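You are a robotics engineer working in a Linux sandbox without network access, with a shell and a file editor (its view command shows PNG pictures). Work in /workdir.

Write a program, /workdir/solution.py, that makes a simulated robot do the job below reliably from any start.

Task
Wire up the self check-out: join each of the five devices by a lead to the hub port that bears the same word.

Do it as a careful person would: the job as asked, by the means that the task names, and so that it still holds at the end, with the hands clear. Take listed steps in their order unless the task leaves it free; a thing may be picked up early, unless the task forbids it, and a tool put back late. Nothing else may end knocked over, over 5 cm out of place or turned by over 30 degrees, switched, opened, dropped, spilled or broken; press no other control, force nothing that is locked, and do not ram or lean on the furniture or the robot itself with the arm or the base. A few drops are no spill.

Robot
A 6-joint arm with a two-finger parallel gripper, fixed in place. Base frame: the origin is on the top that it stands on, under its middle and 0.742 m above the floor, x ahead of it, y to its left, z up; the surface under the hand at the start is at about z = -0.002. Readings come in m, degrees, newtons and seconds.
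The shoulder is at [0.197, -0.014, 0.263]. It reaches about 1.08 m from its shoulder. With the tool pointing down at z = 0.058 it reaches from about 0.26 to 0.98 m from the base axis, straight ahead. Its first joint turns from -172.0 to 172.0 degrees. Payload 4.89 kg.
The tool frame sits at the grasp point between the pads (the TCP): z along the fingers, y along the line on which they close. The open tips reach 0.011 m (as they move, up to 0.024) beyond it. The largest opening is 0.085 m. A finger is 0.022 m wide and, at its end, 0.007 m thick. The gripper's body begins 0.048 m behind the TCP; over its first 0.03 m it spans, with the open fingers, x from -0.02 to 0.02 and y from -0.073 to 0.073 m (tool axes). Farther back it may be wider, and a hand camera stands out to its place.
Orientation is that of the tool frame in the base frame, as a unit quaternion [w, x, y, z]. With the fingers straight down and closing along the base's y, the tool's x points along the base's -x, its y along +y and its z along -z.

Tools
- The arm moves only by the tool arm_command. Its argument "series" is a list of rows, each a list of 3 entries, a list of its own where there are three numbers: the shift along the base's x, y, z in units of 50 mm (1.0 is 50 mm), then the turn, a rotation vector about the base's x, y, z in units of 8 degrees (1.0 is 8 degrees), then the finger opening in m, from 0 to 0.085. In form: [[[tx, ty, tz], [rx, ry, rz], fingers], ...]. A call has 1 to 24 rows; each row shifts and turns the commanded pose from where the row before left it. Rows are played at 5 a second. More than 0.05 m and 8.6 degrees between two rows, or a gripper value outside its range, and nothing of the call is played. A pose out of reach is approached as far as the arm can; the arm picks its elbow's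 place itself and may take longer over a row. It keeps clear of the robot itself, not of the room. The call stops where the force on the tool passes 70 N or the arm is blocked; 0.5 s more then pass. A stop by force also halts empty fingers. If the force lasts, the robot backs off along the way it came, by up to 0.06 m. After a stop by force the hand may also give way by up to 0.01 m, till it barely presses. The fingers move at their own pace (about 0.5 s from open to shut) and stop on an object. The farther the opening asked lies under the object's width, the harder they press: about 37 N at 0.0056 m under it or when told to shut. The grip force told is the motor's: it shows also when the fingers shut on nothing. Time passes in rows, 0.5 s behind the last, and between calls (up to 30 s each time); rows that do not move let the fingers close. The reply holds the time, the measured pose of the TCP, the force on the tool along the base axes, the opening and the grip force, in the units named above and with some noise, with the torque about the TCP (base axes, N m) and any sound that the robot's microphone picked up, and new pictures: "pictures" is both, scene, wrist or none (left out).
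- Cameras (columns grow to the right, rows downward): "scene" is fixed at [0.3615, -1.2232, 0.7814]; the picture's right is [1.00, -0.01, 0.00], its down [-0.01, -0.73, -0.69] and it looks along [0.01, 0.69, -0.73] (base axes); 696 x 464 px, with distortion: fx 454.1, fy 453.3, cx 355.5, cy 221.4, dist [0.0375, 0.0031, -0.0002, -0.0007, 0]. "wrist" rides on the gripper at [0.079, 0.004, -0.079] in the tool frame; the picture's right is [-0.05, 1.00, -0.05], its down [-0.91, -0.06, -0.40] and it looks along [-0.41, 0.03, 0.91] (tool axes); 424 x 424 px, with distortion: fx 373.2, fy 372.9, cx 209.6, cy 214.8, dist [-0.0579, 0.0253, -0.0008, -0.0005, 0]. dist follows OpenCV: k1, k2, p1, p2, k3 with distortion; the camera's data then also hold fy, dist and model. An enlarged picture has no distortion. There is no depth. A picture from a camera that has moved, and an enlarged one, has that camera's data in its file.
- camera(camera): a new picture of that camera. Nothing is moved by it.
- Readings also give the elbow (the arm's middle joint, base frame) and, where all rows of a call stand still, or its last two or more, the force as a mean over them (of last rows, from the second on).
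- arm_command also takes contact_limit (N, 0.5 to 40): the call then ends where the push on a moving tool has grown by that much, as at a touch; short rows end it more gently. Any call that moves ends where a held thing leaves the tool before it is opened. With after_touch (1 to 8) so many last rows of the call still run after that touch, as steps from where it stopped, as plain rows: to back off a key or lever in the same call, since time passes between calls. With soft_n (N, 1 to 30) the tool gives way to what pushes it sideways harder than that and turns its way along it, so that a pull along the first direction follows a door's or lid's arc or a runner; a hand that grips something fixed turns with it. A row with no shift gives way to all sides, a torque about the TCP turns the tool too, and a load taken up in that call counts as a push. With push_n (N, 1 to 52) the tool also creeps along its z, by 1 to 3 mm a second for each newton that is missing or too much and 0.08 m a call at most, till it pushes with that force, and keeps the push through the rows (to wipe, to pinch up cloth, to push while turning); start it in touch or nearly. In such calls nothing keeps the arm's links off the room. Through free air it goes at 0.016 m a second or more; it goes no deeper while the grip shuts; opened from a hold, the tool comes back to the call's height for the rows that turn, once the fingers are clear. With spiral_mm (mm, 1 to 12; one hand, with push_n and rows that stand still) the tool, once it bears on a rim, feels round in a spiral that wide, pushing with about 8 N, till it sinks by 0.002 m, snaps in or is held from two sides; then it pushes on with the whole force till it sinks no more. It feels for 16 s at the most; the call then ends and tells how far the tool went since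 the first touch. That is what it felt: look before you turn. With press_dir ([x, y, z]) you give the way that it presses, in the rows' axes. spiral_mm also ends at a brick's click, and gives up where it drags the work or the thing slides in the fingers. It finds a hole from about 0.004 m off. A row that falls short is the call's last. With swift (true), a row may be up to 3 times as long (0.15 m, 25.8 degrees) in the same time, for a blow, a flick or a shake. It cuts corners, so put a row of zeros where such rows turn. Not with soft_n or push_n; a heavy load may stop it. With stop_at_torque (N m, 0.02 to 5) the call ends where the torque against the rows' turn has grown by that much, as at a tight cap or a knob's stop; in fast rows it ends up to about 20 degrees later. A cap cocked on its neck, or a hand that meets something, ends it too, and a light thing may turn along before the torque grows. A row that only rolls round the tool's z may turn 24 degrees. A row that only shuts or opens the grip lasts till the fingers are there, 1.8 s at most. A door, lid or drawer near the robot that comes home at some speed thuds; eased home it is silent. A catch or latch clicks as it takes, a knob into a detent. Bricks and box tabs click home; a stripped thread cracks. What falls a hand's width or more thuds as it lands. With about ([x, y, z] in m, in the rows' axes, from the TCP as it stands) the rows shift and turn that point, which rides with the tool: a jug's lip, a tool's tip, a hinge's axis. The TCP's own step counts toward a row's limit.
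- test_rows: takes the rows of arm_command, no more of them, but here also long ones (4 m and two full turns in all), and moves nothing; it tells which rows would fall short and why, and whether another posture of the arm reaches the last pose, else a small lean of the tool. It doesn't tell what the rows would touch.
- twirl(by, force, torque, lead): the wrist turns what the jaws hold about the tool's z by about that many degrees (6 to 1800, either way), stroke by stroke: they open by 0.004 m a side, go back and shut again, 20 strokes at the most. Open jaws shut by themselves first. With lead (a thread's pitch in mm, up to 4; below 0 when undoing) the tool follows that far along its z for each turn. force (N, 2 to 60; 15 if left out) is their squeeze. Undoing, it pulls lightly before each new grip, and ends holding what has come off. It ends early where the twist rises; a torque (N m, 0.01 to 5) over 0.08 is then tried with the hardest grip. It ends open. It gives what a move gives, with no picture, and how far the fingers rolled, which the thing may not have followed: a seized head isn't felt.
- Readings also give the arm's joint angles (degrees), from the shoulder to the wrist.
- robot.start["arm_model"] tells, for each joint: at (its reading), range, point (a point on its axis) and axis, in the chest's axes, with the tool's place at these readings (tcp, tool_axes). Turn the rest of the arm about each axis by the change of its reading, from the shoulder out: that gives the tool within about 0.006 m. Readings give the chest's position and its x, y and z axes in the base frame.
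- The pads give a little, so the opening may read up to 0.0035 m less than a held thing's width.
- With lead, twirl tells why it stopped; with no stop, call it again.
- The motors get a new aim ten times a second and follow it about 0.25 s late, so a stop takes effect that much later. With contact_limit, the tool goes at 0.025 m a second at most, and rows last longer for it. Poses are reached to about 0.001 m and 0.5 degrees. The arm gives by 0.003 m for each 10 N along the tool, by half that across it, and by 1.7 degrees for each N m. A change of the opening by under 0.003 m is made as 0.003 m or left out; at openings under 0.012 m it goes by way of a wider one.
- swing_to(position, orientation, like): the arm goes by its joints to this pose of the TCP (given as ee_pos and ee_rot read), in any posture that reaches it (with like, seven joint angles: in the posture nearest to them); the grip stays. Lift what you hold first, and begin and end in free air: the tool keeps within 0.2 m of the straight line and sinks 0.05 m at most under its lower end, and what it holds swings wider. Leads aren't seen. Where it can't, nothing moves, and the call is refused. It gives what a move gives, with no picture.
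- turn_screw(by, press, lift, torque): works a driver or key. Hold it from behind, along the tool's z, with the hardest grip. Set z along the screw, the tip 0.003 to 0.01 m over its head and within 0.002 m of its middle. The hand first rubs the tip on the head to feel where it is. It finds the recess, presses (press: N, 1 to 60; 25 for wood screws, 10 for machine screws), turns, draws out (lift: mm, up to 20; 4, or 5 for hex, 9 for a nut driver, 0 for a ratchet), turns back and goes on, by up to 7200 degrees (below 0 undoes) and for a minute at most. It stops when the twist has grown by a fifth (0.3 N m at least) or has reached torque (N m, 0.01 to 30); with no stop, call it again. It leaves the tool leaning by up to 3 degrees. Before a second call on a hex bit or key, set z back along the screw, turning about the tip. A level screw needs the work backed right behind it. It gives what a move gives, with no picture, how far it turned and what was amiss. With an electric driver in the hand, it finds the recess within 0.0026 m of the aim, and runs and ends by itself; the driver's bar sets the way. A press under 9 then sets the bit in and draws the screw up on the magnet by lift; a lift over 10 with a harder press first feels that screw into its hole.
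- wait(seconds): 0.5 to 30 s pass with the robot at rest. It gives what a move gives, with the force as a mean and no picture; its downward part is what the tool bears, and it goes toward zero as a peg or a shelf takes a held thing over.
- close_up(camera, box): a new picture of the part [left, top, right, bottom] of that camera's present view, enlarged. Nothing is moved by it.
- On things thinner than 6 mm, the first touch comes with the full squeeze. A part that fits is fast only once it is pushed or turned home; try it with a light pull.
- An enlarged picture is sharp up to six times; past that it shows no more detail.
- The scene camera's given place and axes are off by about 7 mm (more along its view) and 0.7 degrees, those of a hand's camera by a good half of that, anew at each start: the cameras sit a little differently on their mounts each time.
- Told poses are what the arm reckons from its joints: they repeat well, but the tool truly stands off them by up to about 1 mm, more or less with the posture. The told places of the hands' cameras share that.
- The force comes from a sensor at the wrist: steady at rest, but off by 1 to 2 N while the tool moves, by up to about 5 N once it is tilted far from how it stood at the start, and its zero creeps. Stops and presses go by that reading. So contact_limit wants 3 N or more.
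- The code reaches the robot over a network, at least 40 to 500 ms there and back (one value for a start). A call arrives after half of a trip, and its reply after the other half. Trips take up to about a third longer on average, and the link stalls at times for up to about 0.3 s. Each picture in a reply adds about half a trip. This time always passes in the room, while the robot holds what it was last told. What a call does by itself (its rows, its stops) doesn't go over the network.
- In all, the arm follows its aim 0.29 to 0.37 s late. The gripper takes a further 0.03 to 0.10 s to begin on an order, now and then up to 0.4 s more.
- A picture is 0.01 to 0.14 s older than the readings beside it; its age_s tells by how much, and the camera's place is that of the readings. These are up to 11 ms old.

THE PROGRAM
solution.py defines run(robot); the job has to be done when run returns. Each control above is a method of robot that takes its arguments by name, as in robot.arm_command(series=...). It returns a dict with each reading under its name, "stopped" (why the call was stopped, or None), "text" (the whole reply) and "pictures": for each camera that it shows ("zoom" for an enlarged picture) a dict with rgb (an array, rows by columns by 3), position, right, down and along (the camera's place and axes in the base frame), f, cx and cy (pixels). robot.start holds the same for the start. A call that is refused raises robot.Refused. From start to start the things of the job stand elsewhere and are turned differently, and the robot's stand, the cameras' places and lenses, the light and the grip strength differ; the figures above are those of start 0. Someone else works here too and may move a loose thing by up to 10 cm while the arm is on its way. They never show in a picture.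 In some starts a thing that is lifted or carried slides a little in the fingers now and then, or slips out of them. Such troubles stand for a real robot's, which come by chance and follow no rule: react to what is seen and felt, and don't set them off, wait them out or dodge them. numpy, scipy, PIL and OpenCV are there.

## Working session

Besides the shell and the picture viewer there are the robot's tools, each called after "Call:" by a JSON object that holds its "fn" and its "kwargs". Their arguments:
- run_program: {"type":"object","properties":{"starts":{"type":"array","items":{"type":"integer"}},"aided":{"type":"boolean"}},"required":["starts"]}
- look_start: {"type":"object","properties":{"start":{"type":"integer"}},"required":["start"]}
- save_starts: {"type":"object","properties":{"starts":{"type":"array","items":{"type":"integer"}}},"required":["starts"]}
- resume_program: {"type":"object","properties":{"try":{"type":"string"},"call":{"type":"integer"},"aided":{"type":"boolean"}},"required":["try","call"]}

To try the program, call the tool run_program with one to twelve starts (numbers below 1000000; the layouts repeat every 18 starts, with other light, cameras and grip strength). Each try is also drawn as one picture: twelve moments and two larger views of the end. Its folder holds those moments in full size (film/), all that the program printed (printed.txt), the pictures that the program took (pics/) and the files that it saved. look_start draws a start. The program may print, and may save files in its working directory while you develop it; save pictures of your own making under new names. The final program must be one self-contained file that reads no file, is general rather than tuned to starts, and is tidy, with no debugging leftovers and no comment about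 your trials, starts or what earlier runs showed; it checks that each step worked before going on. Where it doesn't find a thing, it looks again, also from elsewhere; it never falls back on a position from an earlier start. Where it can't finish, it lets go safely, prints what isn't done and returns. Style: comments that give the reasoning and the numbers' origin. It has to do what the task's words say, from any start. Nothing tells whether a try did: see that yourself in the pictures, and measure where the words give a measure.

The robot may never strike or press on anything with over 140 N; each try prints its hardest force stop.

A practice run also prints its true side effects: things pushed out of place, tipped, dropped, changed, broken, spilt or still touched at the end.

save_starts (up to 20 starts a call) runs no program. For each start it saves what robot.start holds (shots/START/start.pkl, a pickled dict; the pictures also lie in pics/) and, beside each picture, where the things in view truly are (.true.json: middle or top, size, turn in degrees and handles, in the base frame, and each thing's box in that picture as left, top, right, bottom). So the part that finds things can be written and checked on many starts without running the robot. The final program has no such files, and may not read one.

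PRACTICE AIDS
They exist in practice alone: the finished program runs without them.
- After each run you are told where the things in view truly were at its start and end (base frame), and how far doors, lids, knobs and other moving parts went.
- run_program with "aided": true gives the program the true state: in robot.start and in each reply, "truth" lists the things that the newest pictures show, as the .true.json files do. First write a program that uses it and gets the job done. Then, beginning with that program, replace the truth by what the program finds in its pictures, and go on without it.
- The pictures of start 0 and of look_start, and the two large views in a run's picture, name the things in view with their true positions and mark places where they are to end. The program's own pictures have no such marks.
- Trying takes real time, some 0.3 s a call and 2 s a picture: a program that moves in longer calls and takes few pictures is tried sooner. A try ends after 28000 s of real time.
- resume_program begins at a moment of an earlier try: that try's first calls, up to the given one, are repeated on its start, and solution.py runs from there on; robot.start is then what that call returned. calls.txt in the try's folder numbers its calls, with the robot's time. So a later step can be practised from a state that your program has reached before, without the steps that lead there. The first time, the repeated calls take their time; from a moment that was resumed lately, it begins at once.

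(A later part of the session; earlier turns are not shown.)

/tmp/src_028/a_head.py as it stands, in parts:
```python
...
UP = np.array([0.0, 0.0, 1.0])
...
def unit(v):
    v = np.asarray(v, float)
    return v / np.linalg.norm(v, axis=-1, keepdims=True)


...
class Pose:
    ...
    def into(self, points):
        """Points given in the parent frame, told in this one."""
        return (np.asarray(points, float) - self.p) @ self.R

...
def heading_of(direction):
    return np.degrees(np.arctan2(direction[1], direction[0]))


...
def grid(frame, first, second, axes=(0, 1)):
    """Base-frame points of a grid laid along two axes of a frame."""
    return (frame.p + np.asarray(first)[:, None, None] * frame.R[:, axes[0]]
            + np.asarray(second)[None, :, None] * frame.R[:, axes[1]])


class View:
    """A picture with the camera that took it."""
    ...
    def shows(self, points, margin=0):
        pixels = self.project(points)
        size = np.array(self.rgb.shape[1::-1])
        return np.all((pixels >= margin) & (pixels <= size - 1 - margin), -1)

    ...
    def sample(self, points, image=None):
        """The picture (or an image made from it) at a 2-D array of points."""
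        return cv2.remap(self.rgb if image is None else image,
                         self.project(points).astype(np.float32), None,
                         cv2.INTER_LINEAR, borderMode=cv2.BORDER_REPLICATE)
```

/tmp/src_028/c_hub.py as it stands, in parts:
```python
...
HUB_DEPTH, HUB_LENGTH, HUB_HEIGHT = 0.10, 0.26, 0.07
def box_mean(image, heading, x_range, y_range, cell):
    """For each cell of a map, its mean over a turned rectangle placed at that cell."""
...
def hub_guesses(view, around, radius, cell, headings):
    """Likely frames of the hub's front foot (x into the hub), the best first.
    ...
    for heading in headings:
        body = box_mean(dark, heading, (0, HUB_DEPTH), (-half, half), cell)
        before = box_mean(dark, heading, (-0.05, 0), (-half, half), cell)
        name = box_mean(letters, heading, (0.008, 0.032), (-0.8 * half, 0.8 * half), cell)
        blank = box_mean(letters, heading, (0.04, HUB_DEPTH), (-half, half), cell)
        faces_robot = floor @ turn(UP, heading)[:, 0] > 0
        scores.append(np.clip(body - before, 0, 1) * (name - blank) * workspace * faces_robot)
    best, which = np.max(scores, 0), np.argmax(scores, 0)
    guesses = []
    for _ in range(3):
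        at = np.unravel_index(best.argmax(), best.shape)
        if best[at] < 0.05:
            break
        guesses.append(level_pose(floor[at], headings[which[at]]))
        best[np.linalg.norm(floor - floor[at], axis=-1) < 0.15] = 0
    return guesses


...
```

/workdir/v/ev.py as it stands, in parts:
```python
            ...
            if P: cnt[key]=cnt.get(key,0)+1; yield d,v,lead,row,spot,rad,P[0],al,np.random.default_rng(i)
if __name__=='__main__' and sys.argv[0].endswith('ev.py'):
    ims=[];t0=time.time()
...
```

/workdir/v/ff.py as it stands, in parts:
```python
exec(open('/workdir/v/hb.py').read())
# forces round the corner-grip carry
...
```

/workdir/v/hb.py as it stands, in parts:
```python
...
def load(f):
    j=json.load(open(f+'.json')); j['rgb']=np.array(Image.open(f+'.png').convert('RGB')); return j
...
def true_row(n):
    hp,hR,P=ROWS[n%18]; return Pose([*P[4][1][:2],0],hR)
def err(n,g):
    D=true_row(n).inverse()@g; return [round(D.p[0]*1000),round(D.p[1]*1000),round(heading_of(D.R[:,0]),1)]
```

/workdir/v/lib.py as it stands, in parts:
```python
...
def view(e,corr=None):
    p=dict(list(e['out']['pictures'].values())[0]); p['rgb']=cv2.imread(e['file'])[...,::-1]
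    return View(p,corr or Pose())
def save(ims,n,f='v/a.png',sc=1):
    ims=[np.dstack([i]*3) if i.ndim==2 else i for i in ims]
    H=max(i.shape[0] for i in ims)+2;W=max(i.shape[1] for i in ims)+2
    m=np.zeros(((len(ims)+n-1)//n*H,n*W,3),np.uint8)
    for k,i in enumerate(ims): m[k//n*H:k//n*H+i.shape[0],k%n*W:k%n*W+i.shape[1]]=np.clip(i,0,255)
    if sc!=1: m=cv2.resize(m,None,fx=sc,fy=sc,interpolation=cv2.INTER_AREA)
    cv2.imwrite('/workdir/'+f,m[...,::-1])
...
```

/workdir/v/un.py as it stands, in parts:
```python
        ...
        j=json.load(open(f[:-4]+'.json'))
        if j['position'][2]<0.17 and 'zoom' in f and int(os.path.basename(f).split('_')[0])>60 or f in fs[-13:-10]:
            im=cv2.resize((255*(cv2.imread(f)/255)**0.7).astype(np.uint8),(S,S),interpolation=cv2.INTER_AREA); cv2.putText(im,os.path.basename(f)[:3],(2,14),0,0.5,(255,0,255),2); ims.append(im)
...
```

View /workdir/v/a.png

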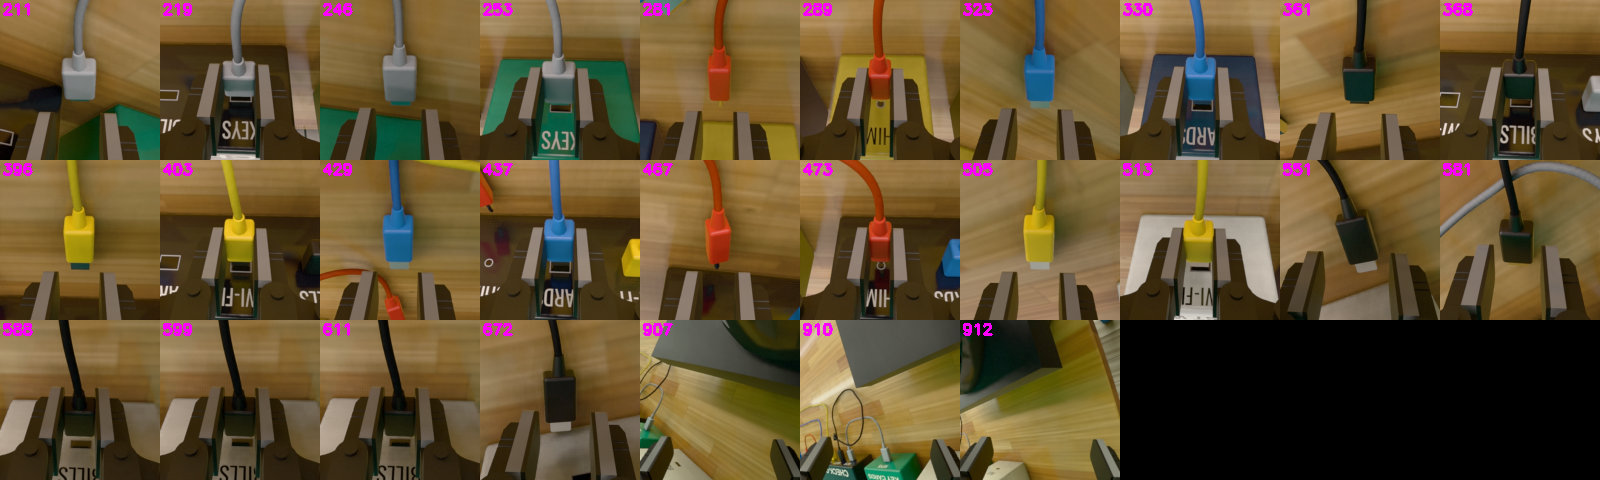

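```bash
cd /workdir && cat > v/al.py <<'EOF'
# all pictures of an unaided run in a range
import sys,glob,cv2,numpy as np,os,json
d='/workdir/runs/'+sys.argv[1]; lo,hi,S=map(int,sys.argv[2:5]); ims=[]
for f in sorted(glob.glob(d+'/pics/*.png'),key=lambda f:int(os.path.basename(f).split('_')[0])):
    if lo<=int(os.path.basename(f).split('_')[0])<=hi:
        im=cv2.resize((255*(cv2.imread(f)/255)**0.7).astype(np.uint8),(S,S),interpolation=cv2.INTER_AREA); cv2.putText(im,os.path.basename(f)[:3],(2,14),0,0.5,(255,0,255),2); ims.append(im)
n=1600//S; ims+=[ims[0]*0]*(-len(ims)%n)
cv2.imwrite('/workdir/v/a.png',np.vstack([np.hstack(ims[k:k+n]) for k in range(0,len(ims),n)]))
EOF
python3 v/al.py 031_start72009 578 700 266; ls runs/031_start72009/pics | tail -2; python3 -c "
import json; j=json.load(open('/workdir/runs/031_start72009/pics/672_zoom.json')) if 0 else None"; ls runs/031_start72009/pics | grep ^672
```

```text
933_zoom.json
933_zoom.png
672_zoom.json
672_zoom.png
```

View /workdir/v/a.png

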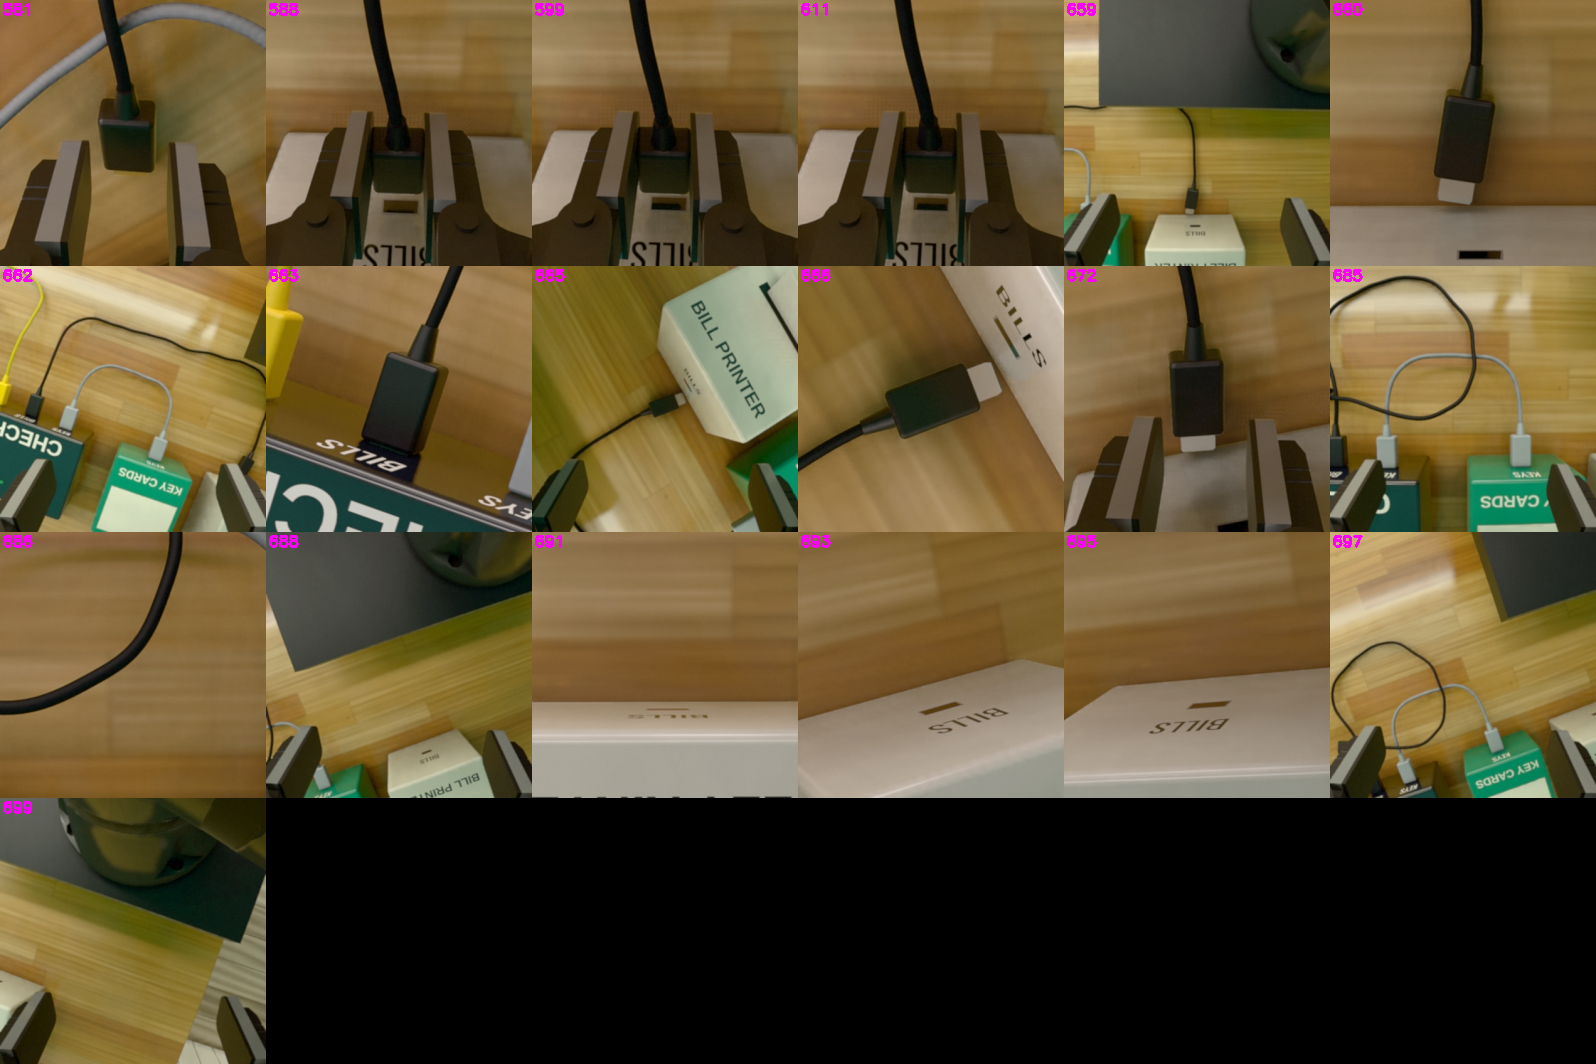

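```bash
cd /workdir && python3 v/al.py 031_start72009 128 208 160; cp v/a.png v/b.png; python3 v/al.py 031_start72009 530 580 160; python3 -c "
import cv2,numpy as np; cv2.imwrite('v/a.png',np.vstack([cv2.imread('v/b.png'),cv2.imread('v/a.png')]))"
```

```text
(no output)
```

View /workdir/v/a.png

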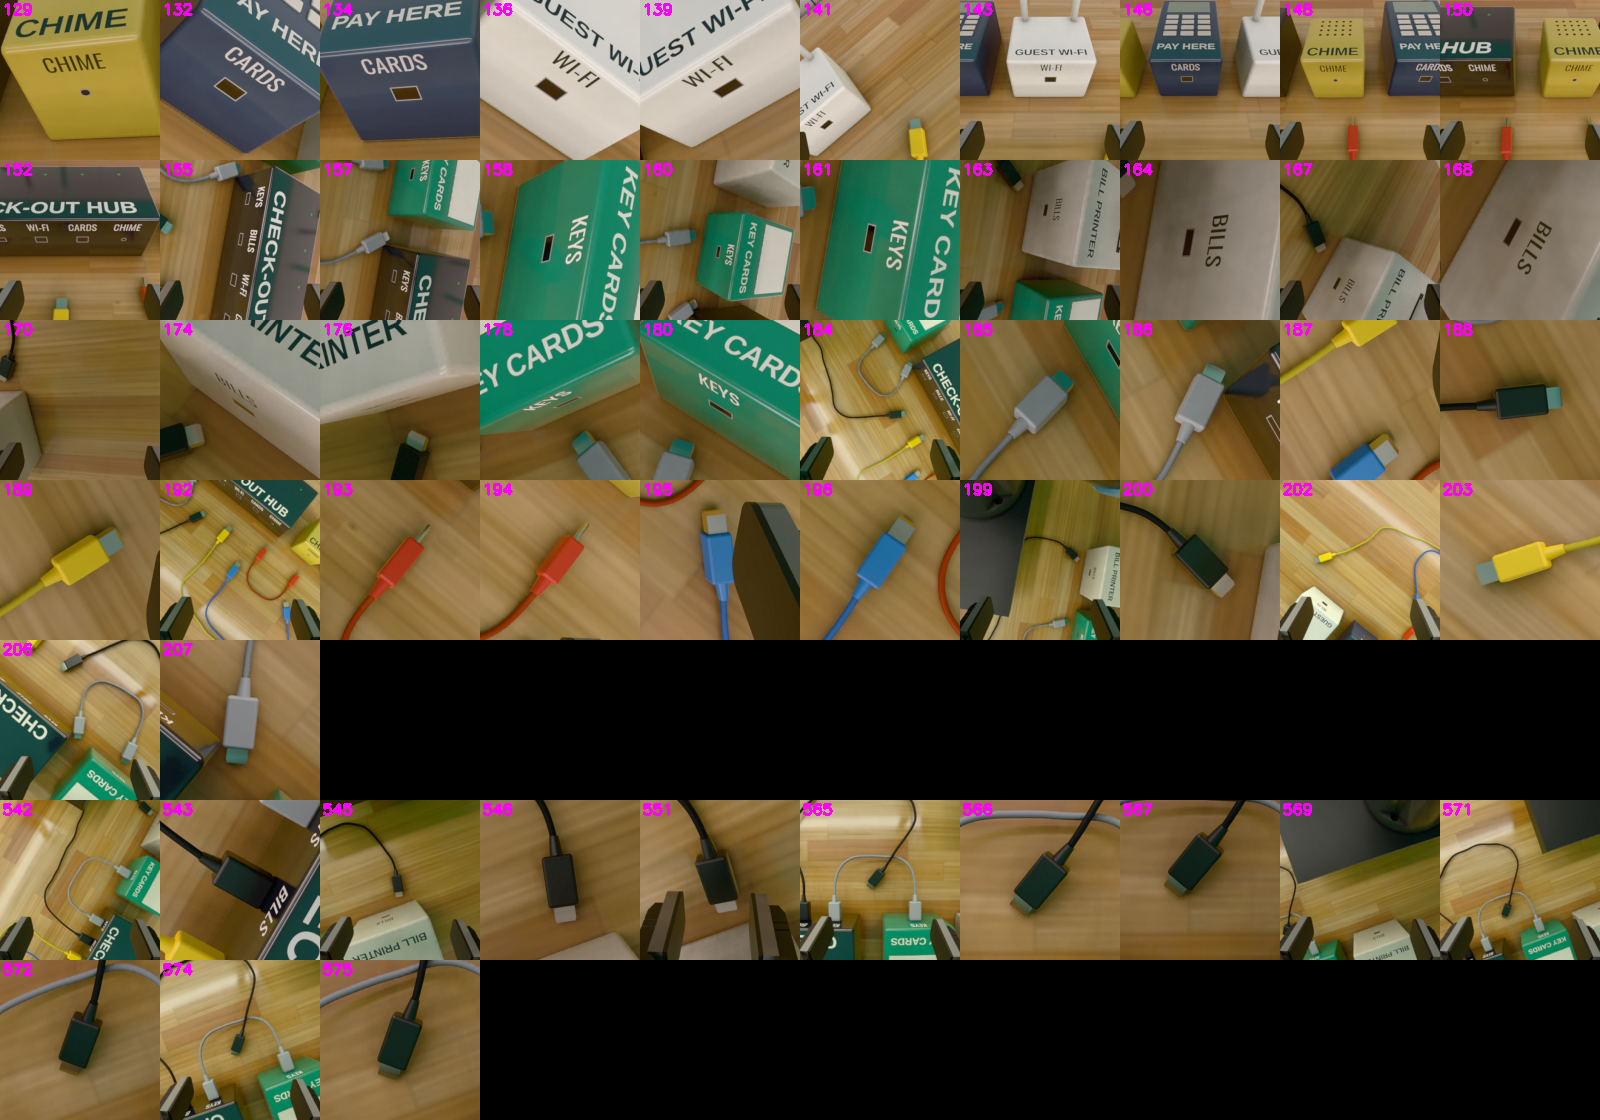

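```bash
cd /workdir && python3 v/al.py 031_start7214 0 56 266; sed -n 30,50p runs/031_start7214/calls.txt | tr '\n' ';'; ls runs/031_start7214/film; cat v/s14.py
```

```text
30 46.0 s camera;31 48.5 s arm_command;32 49.6 s arm_command;33 51.7 s arm_command;34 51.8 s camera;35 55.1 s arm_command;36 55.1 s camera;37 57.6 s arm_command;38 61.3 s arm_command;39 61.4 s camera;40 64.0 s arm_command;41 65.3 s arm_command;42 68.0 s arm_command;43 68.1 s camera;44 71.0 s arm_command;45 71.1 s camera;46 74.3 s arm_command;47 74.4 s camera;48 76.2 s arm_command;49 76.2 s camera;50 78.6 s arm_command;00_0s.png
01_35s.png
02_52s.png
03_86s.png
04_130s.png
05_183s.png
06_240s.png
07_345s.png
08_480s.png
09_638s.png
10_708s.png
11_794s.png
exec(open('v/lib.py').read())
from multiprocessing import Pool
PORT={'grey':(1,2),'black':(0,3),'yellow':(4,9),'blue':(5,8),'red':(6,7)}
def gname(lead,G):
    for c in SQUARE_GRIPS+ROUGH_GRIPS:
        g=side_grip(lead,*c)
        if np.allclose(g.p,G.p) and np.allclose(g.R,G.R): return c
def one(i):
    L,arm,ports,sc,T=world(i); row=arm.kin.row; kin=arm.kin; ends=[]; t0=time.time()
    for n in LEADS:
        lead=Lead(n,sc); P=sorted([tpl(arm,t,lead) for t in T if t['name'].startswith(n)],key=lambda P:-row.into(P.p)[1])
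        hub=[ports[k][1] for k in PORT[n] if 2<=k<=6][0]
        for p,k in zip(P,PORT[n]):
            e=End(kin,lead,ports[k][1],hub); e.plug=p; e.k=k; ends.append(e)
    pl=Planner(kin,ends); out='%d: '%i; worst=0
    while True:
        t=time.time(); plan=pl.choose(True); worst=max(worst,time.time()-t)
        if not plan: break
        e=plan.end; c=gname(e.lead,plan.grip); more=round((plan.opening-e.lead.width)*1000)
        out+='%d'%e.k+('i' if plan.posture<0 else '')+('' if c==(25,0) else str(c).replace(' ',''))+('' if more<5 else 'o%d'%more)
        if any(plan.sidestep): out+='S'
        if plan.resting_place: e.plug=plan.resting_place; e.tries+=0.5; out+='->%s%d '%((e.port.into(e.plug.p)[:2]*1000).round(),heading_of(row.R.T@e.plug.R[:,0]))
        else: e.plug=None; e.seated=True; out+='F ' if e.regrip else ' '
    return out+' LEFT %s t %.1f/%.1f'%([e.k for e in ends if not e.seated],worst,time.time()-t0)
with Pool(2) as p:
    for o in p.map(one,range(18)): print(o)
```

View /workdir/v/a.png

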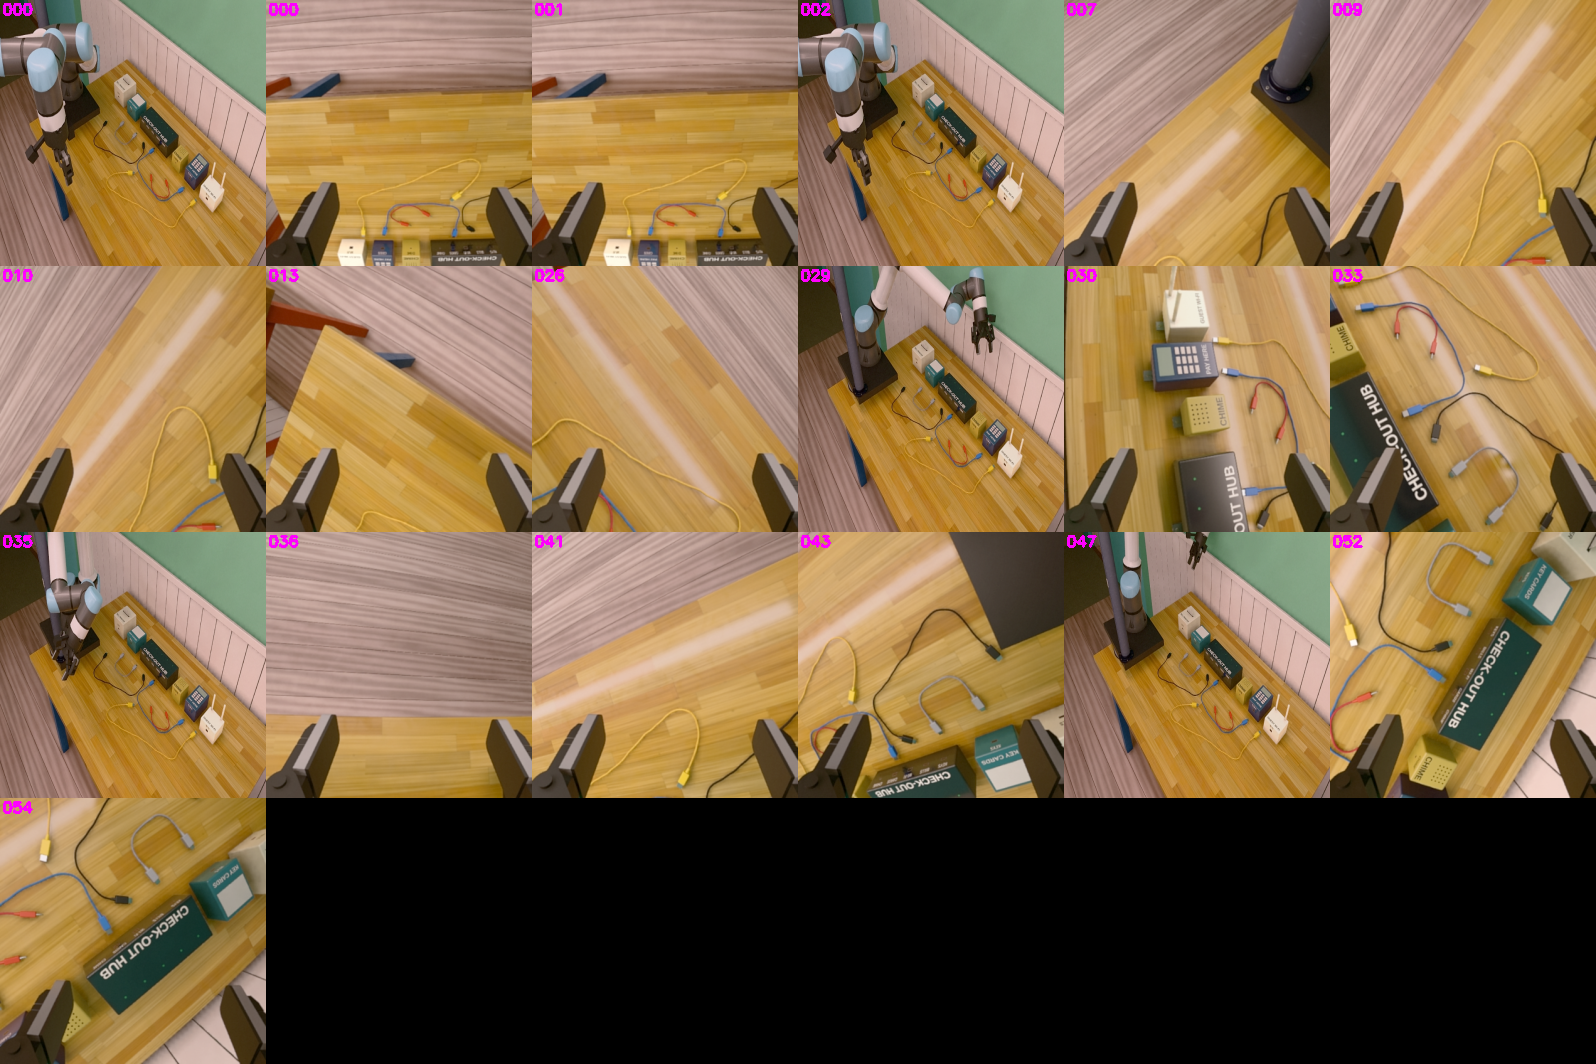

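```bash
cd /workdir && ls shots | wc -l; cat > v/h3.py <<'EOF'
exec(open('/workdir/v/hb.py').read())
from multiprocessing import Pool
if len(sys.argv)>1: exec(open(sys.argv[1]).read())
C={}
for f in sorted(glob.glob('runs/0*/pics/000_scene.json')+glob.glob('shots/*/pics/000_scene.json')):
    n=int(f.split('/')[1].split('start')[-1].split('_')[0]); j=json.load(open(f.replace('scene','wrist'))) if os.path.exists(f.replace('scene','wrist')) else None
    if j and n not in C: C[n]=f[:-5]
def one(n):
    v=View(load(C[n])); w=View(load(C[n].replace('scene','wrist')))
    tcp=w.pose.p+[0.079*np.sign(w.pose.R[0,2]),0,0] if 0 else w.pose.p+0.079*unit(w.pose.R[:,2]*[1,1,0])
    G=hub_guesses(v,tcp*[1,1,0],0.6,0.005,np.arange(0,360,4)); E=[err(n,g) for g in G]
    ok=[k for k,e in enumerate(E) if np.hypot(*e[:2])<60 and abs(e[2])<20]
    return n,ok[0] if ok else 9,E
if __name__=='__main__' and 'h3' in sys.argv[0]:
  with Pool(2) as p: R=p.map(one,sorted(C))
  print(len(R),np.bincount([r[1] for r in R])); print(np.percentile(np.abs([r[2][0] for r in R if r[1]==0]),(50,95,100),0))
  for r in R:
    if r[1]: print(r[0],r[0]%18,r[1:])
EOF
export OMP_NUM_THREADS=1; time python3 v/h3.py
```

```text
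23
86 [75  0  0  0  0  0  0  0  0 11]
[[10.   9.   0.8]
 [40.  28.   2.5]
 [48.  32.   3.8]]
7 7 (9, [[-67, 40, np.float64(-1.5)], [-61, -111, np.float64(2.5)], [-62, 190, np.float64(-1.5)]])
29 11 (9, [[-51, -40, np.float64(-1.4)], [-47, 110, np.float64(-1.4)]])
30 12 (9, [[-49, -64, np.float64(1.0)], [-11, 89, np.float64(1.0)]])
33 15 (9, [[-24, 93, np.float64(-1.6)], [-19, 245, np.float64(-5.6)], [-29, -58, np.float64(-1.6)]])
36 0 (9, [[-575, 277, np.float64(179.8)], [-598, 77, np.float64(171.8)], [-412, 226, np.float64(-4.2)]])
51 15 (9, [[-76, -36, np.float64(2.4)], [-76, 116, np.float64(-1.6)]])
108 0 (9, [[-77, -48, np.float64(-0.2)], [-59, 107, np.float64(15.8)]])
124 16 (9, [[-72, 93, np.float64(-2.3)], [-83, -57, np.float64(21.7)]])
135 9 (9, [[-64, -40, np.float64(-1.0)], [-51, 109, np.float64(19.0)], [-30, -376, np.float64(-1.0)]])
3602 2 (9, [[-88, 49, np.float64(0.1)], [-84, 201, np.float64(-3.9)], [-89, -137, np.float64(0.1)]])
7214 14 (9, [[-481, 202, np.float64(156.5)]])
real	0m44.302s
user	1m23.584s
sys	0m1.291s
```

Call:
{"fn": "save_starts", "kwargs": {"starts": [500004,500005,500006,500007,500008,500009,500010,500011,500012,500013,500014,500015,500016,500017,500018,500019,500020,500021,500022,500036]}}

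```text
shots/500004: start.pkl, pics/000_scene.true.json, pics/000_wrist.true.json
shots/500005: start.pkl, pics/000_scene.true.json, pics/000_wrist.true.json
shots/500006: start.pkl, pics/000_scene.true.json, pics/000_wrist.true.json
shots/500007: start.pkl, pics/000_scene.true.json, pics/000_wrist.true.json
shots/500008: start.pkl, pics/000_scene.true.json, pics/000_wrist.true.json
shots/500009: start.pkl, pics/000_scene.true.json, pics/000_wrist.true.json
shots/500010: start.pkl, pics/000_scene.true.json, pics/000_wrist.true.json
shots/500011: start.pkl, pics/000_scene.true.json, pics/000_wrist.true.json
shots/500012: start.pkl, pics/000_scene.true.json, pics/000_wrist.true.json
shots/500013: start.pkl, pics/000_scene.true.json, pics/000_wrist.true.json
shots/500014: start.pkl, pics/000_scene.true.json, pics/000_wrist.true.json
shots/500015: start.pkl, pics/000_scene.true.json, pics/000_wrist.true.json
shots/500016: start.pkl, pics/000_scene.true.json, pics/000_wrist.true.json
shots/500017: start.pkl, pics/000_scene.true.json, pics/000_wrist.true.json
shots/500018: start.pkl, pics/000_scene.true.json, pics/000_wrist.true.json
shots/500019: start.pkl, pics/000_scene.true.json, pics/000_wrist.true.json
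shots/500020: start.pkl, pics/000_scene.true.json, pics/000_wrist.true.json
shots/500021: start.pkl, pics/000_scene.true.json, pics/000_wrist.true.json
shots/500022: start.pkl, pics/000_scene.true.json, pics/000_wrist.true.json
shots/500036: start.pkl, pics/000_scene.true.json, pics/000_wrist.true.json
```

```bash
cd /workdir && cat > v/h4.py <<'EOF'
exec(open('/workdir/v/hb.py').read())
ims=[]
for n in map(int,sys.argv[1:]):
    f=(glob.glob('runs/0*start%d/pics/000_scene.json'%n)+glob.glob('shots/%d/pics/000_scene.json'%n))[0][:-5]; view=View(load(f)); row=true_row(n); cell=0.005
    span=np.arange(-0.5,0.5,cell); floor=grid(row,span[:140],span); light=view.rgb.max(-1)
    reach=np.linalg.norm(floor,axis=-1); wood=np.percentile(view.sample(floor,light)[view.shows(floor)&(reach>.3)&(reach<1)],60)
    stroke=np.ones((5,5)); layers=[cv2.morphologyEx(view.sample(floor+z*UP,light),cv2.MORPH_OPEN,stroke) for z in np.linspace(0.005,0.065,3)]
    dark=np.clip(1.8-2*np.max(layers,0)/wood,0,1)*view.shows(floor)
    top=view.sample(floor+HUB_HEIGHT*UP,cv2.GaussianBlur(view.rgb.min(-1),(0,0),1)); ground=cv2.morphologyEx(top,cv2.MORPH_OPEN,stroke)
    letters=np.clip(3*(top-ground)/wood,0,1)*(ground<0.7*wood)
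    h=0.13; S=np.clip(box_mean(dark,0,(0,.1),(-h,h),cell)-box_mean(dark,0,(-.05,0),(-h,h),cell),0,1); N=box_mean(letters,0,(.008,.032),(-.8*h,.8*h),cell)-box_mean(letters,0,(.04,.1),(-h,h),cell)
    at=np.unravel_index((S*N).argmax(),S.shape); print(n,wood,at,S[at],N[at],row.p,floor[at]@row.R[:,0])
    ims.append(np.hstack([view.sample(floor+0.07*UP)]+[np.dstack([255*x]*3) for x in (dark,letters)]))
Image.fromarray(cv2.resize(np.vstack(ims).astype(np.uint8),None,fx=2,fy=2)).save('v/a.png')
EOF
python3 v/h4.py 7214 36
```

```text
7214 147.26953 (np.int64(98), np.int64(101)) 0.75542945 0.62442786 [ 0.357 -0.51   0.   ] 0.3151823679734672
36 198.83359 (np.int64(102), np.int64(104)) 0.7641284 0.5922471 [ 0.51  -0.433  0.   ] 0.41681448882202426
```

View /workdir/v/a.png

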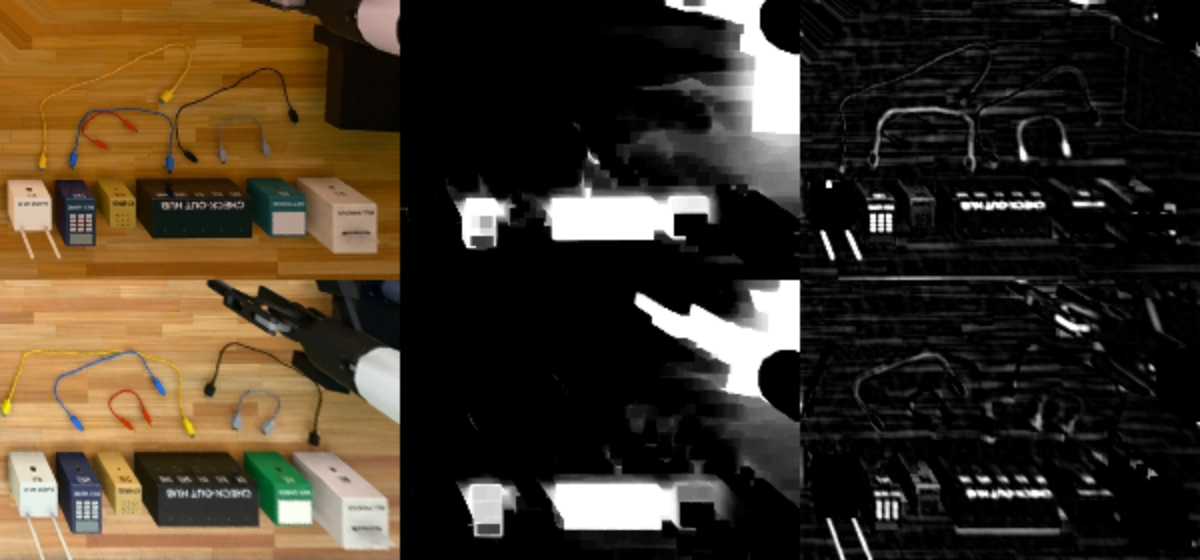

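```bash
cd /workdir && cat > /tmp/a.py <<'EOF'
import sys; sys.argv=['x']
exec(open('/workdir/v/h3.py').read().split("if __name__")[0])
src=open('/workdir/src/c_hub.py').read().replace("    guesses = []\n","    guesses = []; near=np.linalg.norm(floor-TR.p,axis=-1)<0.1; print('wood',wood,'true',best[near].max(),'other',best[np.linalg.norm(floor-TR.p,axis=-1)>0.25].max(),'dark',np.percentile(np.max(layers,0)[near],10),'ground',np.percentile(ground[near],(10,50)))\n")
exec(src)
for n in (7214,36,14,0,32): TR=true_row(n); print(one(n))
EOF
python3 /tmp/a.py
```

```text
wood 142.47266 true 0.01671085 other 0.11013147 dark 100.38086 ground [0.853 3.537]
(7214, 9, [[-481, 202, np.float64(156.5)]])
wood 197.12383 true 0.00836588 other 0.1688301 dark 161.22461 ground [ 7.918 15.061]
(36, 9, [[-575, 277, np.float64(179.8)], [-598, 77, np.float64(171.8)], [-412, 226, np.float64(-4.2)]])
wood 162.92072 true 0.3257482 other 0.08359656 dark 29.125 ground [ 3.059 20.684]
(14, 0, [[-17, 2, np.float64(0.5)], [238, 322, np.float64(-51.5)], [-27, -148, np.float64(-7.5)]])
wood 112.75 true 0.6267676 other 0.047852553 dark 25.314747 ground [ 2.49  11.286]
(0, 0, [[-7, 8, np.float64(-0.2)], [-4, 161, np.float64(-0.2)], [-9, -145, np.float64(-4.2)]])
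wood 238.35548 true 0.49992847 other 0.14384285 dark 46.1875 ground [28.908 46.134]
(32, 0, [[10, -14, np.float64(0.5)], [9, 136, np.float64(0.5)], [410, 302, np.float64(-83.5)]])
```

```bash
cd /workdir && cat > /tmp/a.py <<'EOF'
import sys; sys.argv=['x']
exec(open('/workdir/v/h3.py').read().split("if __name__")[0])
src=open('/workdir/src/c_hub.py').read().replace("    guesses = []\n","    d=np.linalg.norm(floor-TR.p,axis=-1); o=np.where(d>0.3,best,0); return best[d<0.12].max(),o.max(),floor[np.unravel_index(o.argmax(),o.shape)][:2]\n")
exec(src)
def two(n):
    global TR; TR=true_row(n); v=View(load(C[n])); w=View(load(C[n].replace('scene','wrist'))); tcp=w.pose.p+0.079*unit(w.pose.R[:,2]*[1,1,0])
    a,b,p=hub_guesses(v,np.zeros(3),1.1,0.005,np.arange(0,360,4))
    return [n,a,b,*p,*(TR.p-tcp)[:2]]
with Pool(2) as p: R=np.array(p.map(two,sorted(C)))
print(len(R)); print(R[np.argsort(R[:,1]/R[:,2])][:10]); print(np.sort(R[:,1])[:5],np.sort(np.abs(R[:,5:]).max(1))[-12:])
EOF
time python3 /tmp/a.py
```

```text
106
[[   124.         0.115      0.264     -0.395     -0.         0.093     -0.329]
 [     7.         0.152      0.23      -0.6       -0.485     -0.015     -0.439]
 [500011.         0.177      0.268     -0.81      -0.575      0.154     -0.246]
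 [500021.         0.38       0.444     -0.795     -0.465      0.144     -0.382]
 [   121.         0.14       0.159     -0.815     -0.355     -0.105     -0.323]
 [500005.         0.205      0.231      0.5        0.28       0.494      0.24 ]
 [    20.         0.232      0.254     -0.69      -0.305      0.119     -0.197]
 [  5413.         0.229      0.225     -0.235     -0.215      0.117     -0.259]
 [    34.         0.191      0.179     -0.435     -0.095      0.249      0.012]
 [500013.         0.169      0.129      0.12       0.41      -0.147     -0.245]]
[0.115 0.14  0.152 0.158 0.158] [0.507 0.529 0.542 0.549 0.558 0.565 0.568 0.578 0.584 0.612 0.615 0.617]
real	3m0.040s
user	5m21.449s
sys	0m15.577s
```

```bash
cd /workdir && cat > /tmp/a.py <<'EOF'
import sys; sys.argv=['x']
exec(open('/workdir/v/h3.py').read().split("if __name__")[0])
R=[]
for n in C:
    TR=true_row(n); j=json.load(open(C[n].replace('scene','wrist')+'.json')); tcp=j['position']+0.079*unit(np.array(j['along'])*[1,1,0])
    R.append([n%18,heading_of(tcp),np.hypot(*tcp[:2]),tcp[2]-0.079,heading_of(TR.p),np.hypot(*TR.p[:2]),heading_of(TR.R[:,0])])
R=np.array(R)
for k in range(18):
    r=R[R[:,0]==k]; print(k,len(r),r[:,1:4].min(0).round(2),r[:,1:4].max(0).round(2),r[0,4:].round(2))
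print(np.sort(R[:,4]-R[:,1]).round()[[0,1,2,3,-4,-3,-2,-1]])
EOF
python3 /tmp/a.py
```

```text
0 9 [-97.82   0.44   0.27] [-17.17   0.78   0.37] [-40.33   0.67  12.2 ]
1 5 [-107.79    0.5     0.27] [-39.64   0.78   0.45] [-56.96   0.62  -8.85]
2 5 [-76.81   0.46   0.32] [-13.51   0.6    0.36] [-40.36   0.71 -96.08]
3 7 [-82.18   0.48   0.28] [-7.03  0.62  0.37] [ -50.45    0.71 -103.24]
4 6 [-64.15   0.47   0.27] [0.65 0.57 0.36] [-46.57   0.74 -99.85]
5 5 [-72.06   0.44   0.27] [8.83 0.6  0.36] [-42.06   0.71 -92.6 ]
6 6 [-72.18   0.45   0.3 ] [1.77 0.6  0.38] [ -51.05    0.7  -104.46]
7 5 [-65.17   0.48   0.28] [12.69  0.62  0.37] [-33.36   0.73 -86.45]
8 7 [-92.51   0.45   0.28] [-13.38   0.64   0.36] [-45.39   0.69   4.12]
9 8 [-104.89    0.51    0.24] [-27.06   0.78   0.36] [-57.17   0.57   1.05]
10 6 [-66.05   0.45   0.26] [13.58  0.58  0.36] [-39.1    0.7  -89.65]
11 5 [-85.36   0.52   0.31] [-17.35   0.63   0.37] [-49.85   0.62   1.42]
12 5 [-87.56   0.45   0.33] [-40.93   0.55   0.37] [-50.47   0.61   2.99]
13 5 [-78.08   0.45   0.29] [-17.1    0.63   0.37] [-45.95   0.7  -98.52]
14 7 [-109.87    0.52    0.27] [-51.16   0.79   0.46] [-54.97   0.62   3.54]
15 6 [-102.83    0.46    0.27] [-27.62   0.78   0.35] [-48.19   0.62   9.55]
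16 5 [-53.63   0.43   0.29] [-9.11  0.58  0.38] [-36.11   0.69 -85.68]
17 4 [-49.48   0.43   0.34] [10.95  0.62  0.36] [-36.99   0.72 -91.79]
[-53. -53. -51. -48.  54.  55.  55.  57.]
```

```bash
cd /workdir && cat > /tmp/a.py <<'EOF'
import sys; sys.argv=['x']
exec(open('/workdir/v/h3.py').read().split("if __name__")[0])
src=open('/workdir/src/c_hub.py').read().replace("    guesses = []\n","    d=np.linalg.norm(floor-TR.p,axis=-1); o=np.where(d>0.3,best,0); return best[d<0.12].max(),o.max(),floor[np.unravel_index(o.argmax(),o.shape)][:2]\n")
exec(src)
def two(n):
    global TR; TR=true_row(n); v=View(load(C[n])); aim=v.pose.p-v.pose.R[:,2]*v.pose.p[2]/v.pose.R[2,2]
    a,b,p=hub_guesses(v,aim,0.6,0.005,np.arange(0,360,4))
    return [n,a,b,*TR.into([*p,0])[:2],*TR.into(aim)[:2]]
with Pool(2) as p: R=np.array(p.map(two,sorted(C)))
print(len(R)); print(R[np.argsort(R[:,1]/R[:,2])][:8]); print(R[:,5:].min(0),R[:,5:].max(0),np.sort(np.hypot(*R[:,5:].T))[-8:])
EOF
time python3 /tmp/a.py
```

```text
106
[[   124.         0.097      0.285     -0.482     -0.899      0.067     -0.339]
 [500005.         0.201      0.231      0.013      0.783      0.118      0.268]
 [   121.         0.139      0.142     -0.171     -1.06       0.22      -0.394]
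 [  5413.         0.253      0.217     -0.183     -0.755      0.198     -0.192]
 [    20.         0.234      0.15      -0.33      -0.881      0.157     -0.256]
 [500013.         0.167      0.102     -0.176      0.868      0.199      0.321]
 [    54.         0.203      0.107     -0.341      0.942      0.088      0.25 ]
 [    28.         0.399      0.195      0.471     -0.346      0.132     -0.114]]
[-0.24  -0.394] [0.38  0.493] [0.389 0.398 0.432 0.443 0.451 0.5   0.507 0.575]
real	0m56.121s
user	1m45.020s
sys	0m0.774s
```

```bash
cd /workdir && sed -i 's/^    a,b,p=hub_guesses(v,aim,0.6/    j=json.load(open(C[n].replace("scene","wrist")+".json")); tcp=j["position"]+0.079*unit(np.array(j["along"])*[1,1,0]); aim=(aim+tcp*[1,1,0])\/2\n    a,b,p=hub_guesses(v,aim,0.6/' /tmp/a.py; time python3 /tmp/a.py
```

```text
106
[[  5413.         0.244      0.215     -0.187     -0.749     -0.02      -0.173]
 [500013.         0.161      0.11      -0.179      0.883      0.175      0.282]
 [500021.         0.389      0.252     -0.573     -0.316     -0.198     -0.149]
 [500022.         0.428      0.25      -0.599      0.298     -0.223      0.048]
 [    28.         0.392      0.199      0.473     -0.347      0.049     -0.124]
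 [    44.         0.38       0.191      0.315      0.4       -0.132      0.036]
 [   112.         0.457      0.223     -0.587     -0.329     -0.179     -0.106]
 [    47.         0.335      0.147      0.222      0.206     -0.157      0.011]]
[-0.402 -0.369] [0.266 0.282] [0.331 0.332 0.333 0.338 0.345 0.363 0.406 0.455]
real	0m54.547s
user	1m42.520s
sys	0m0.813s
```

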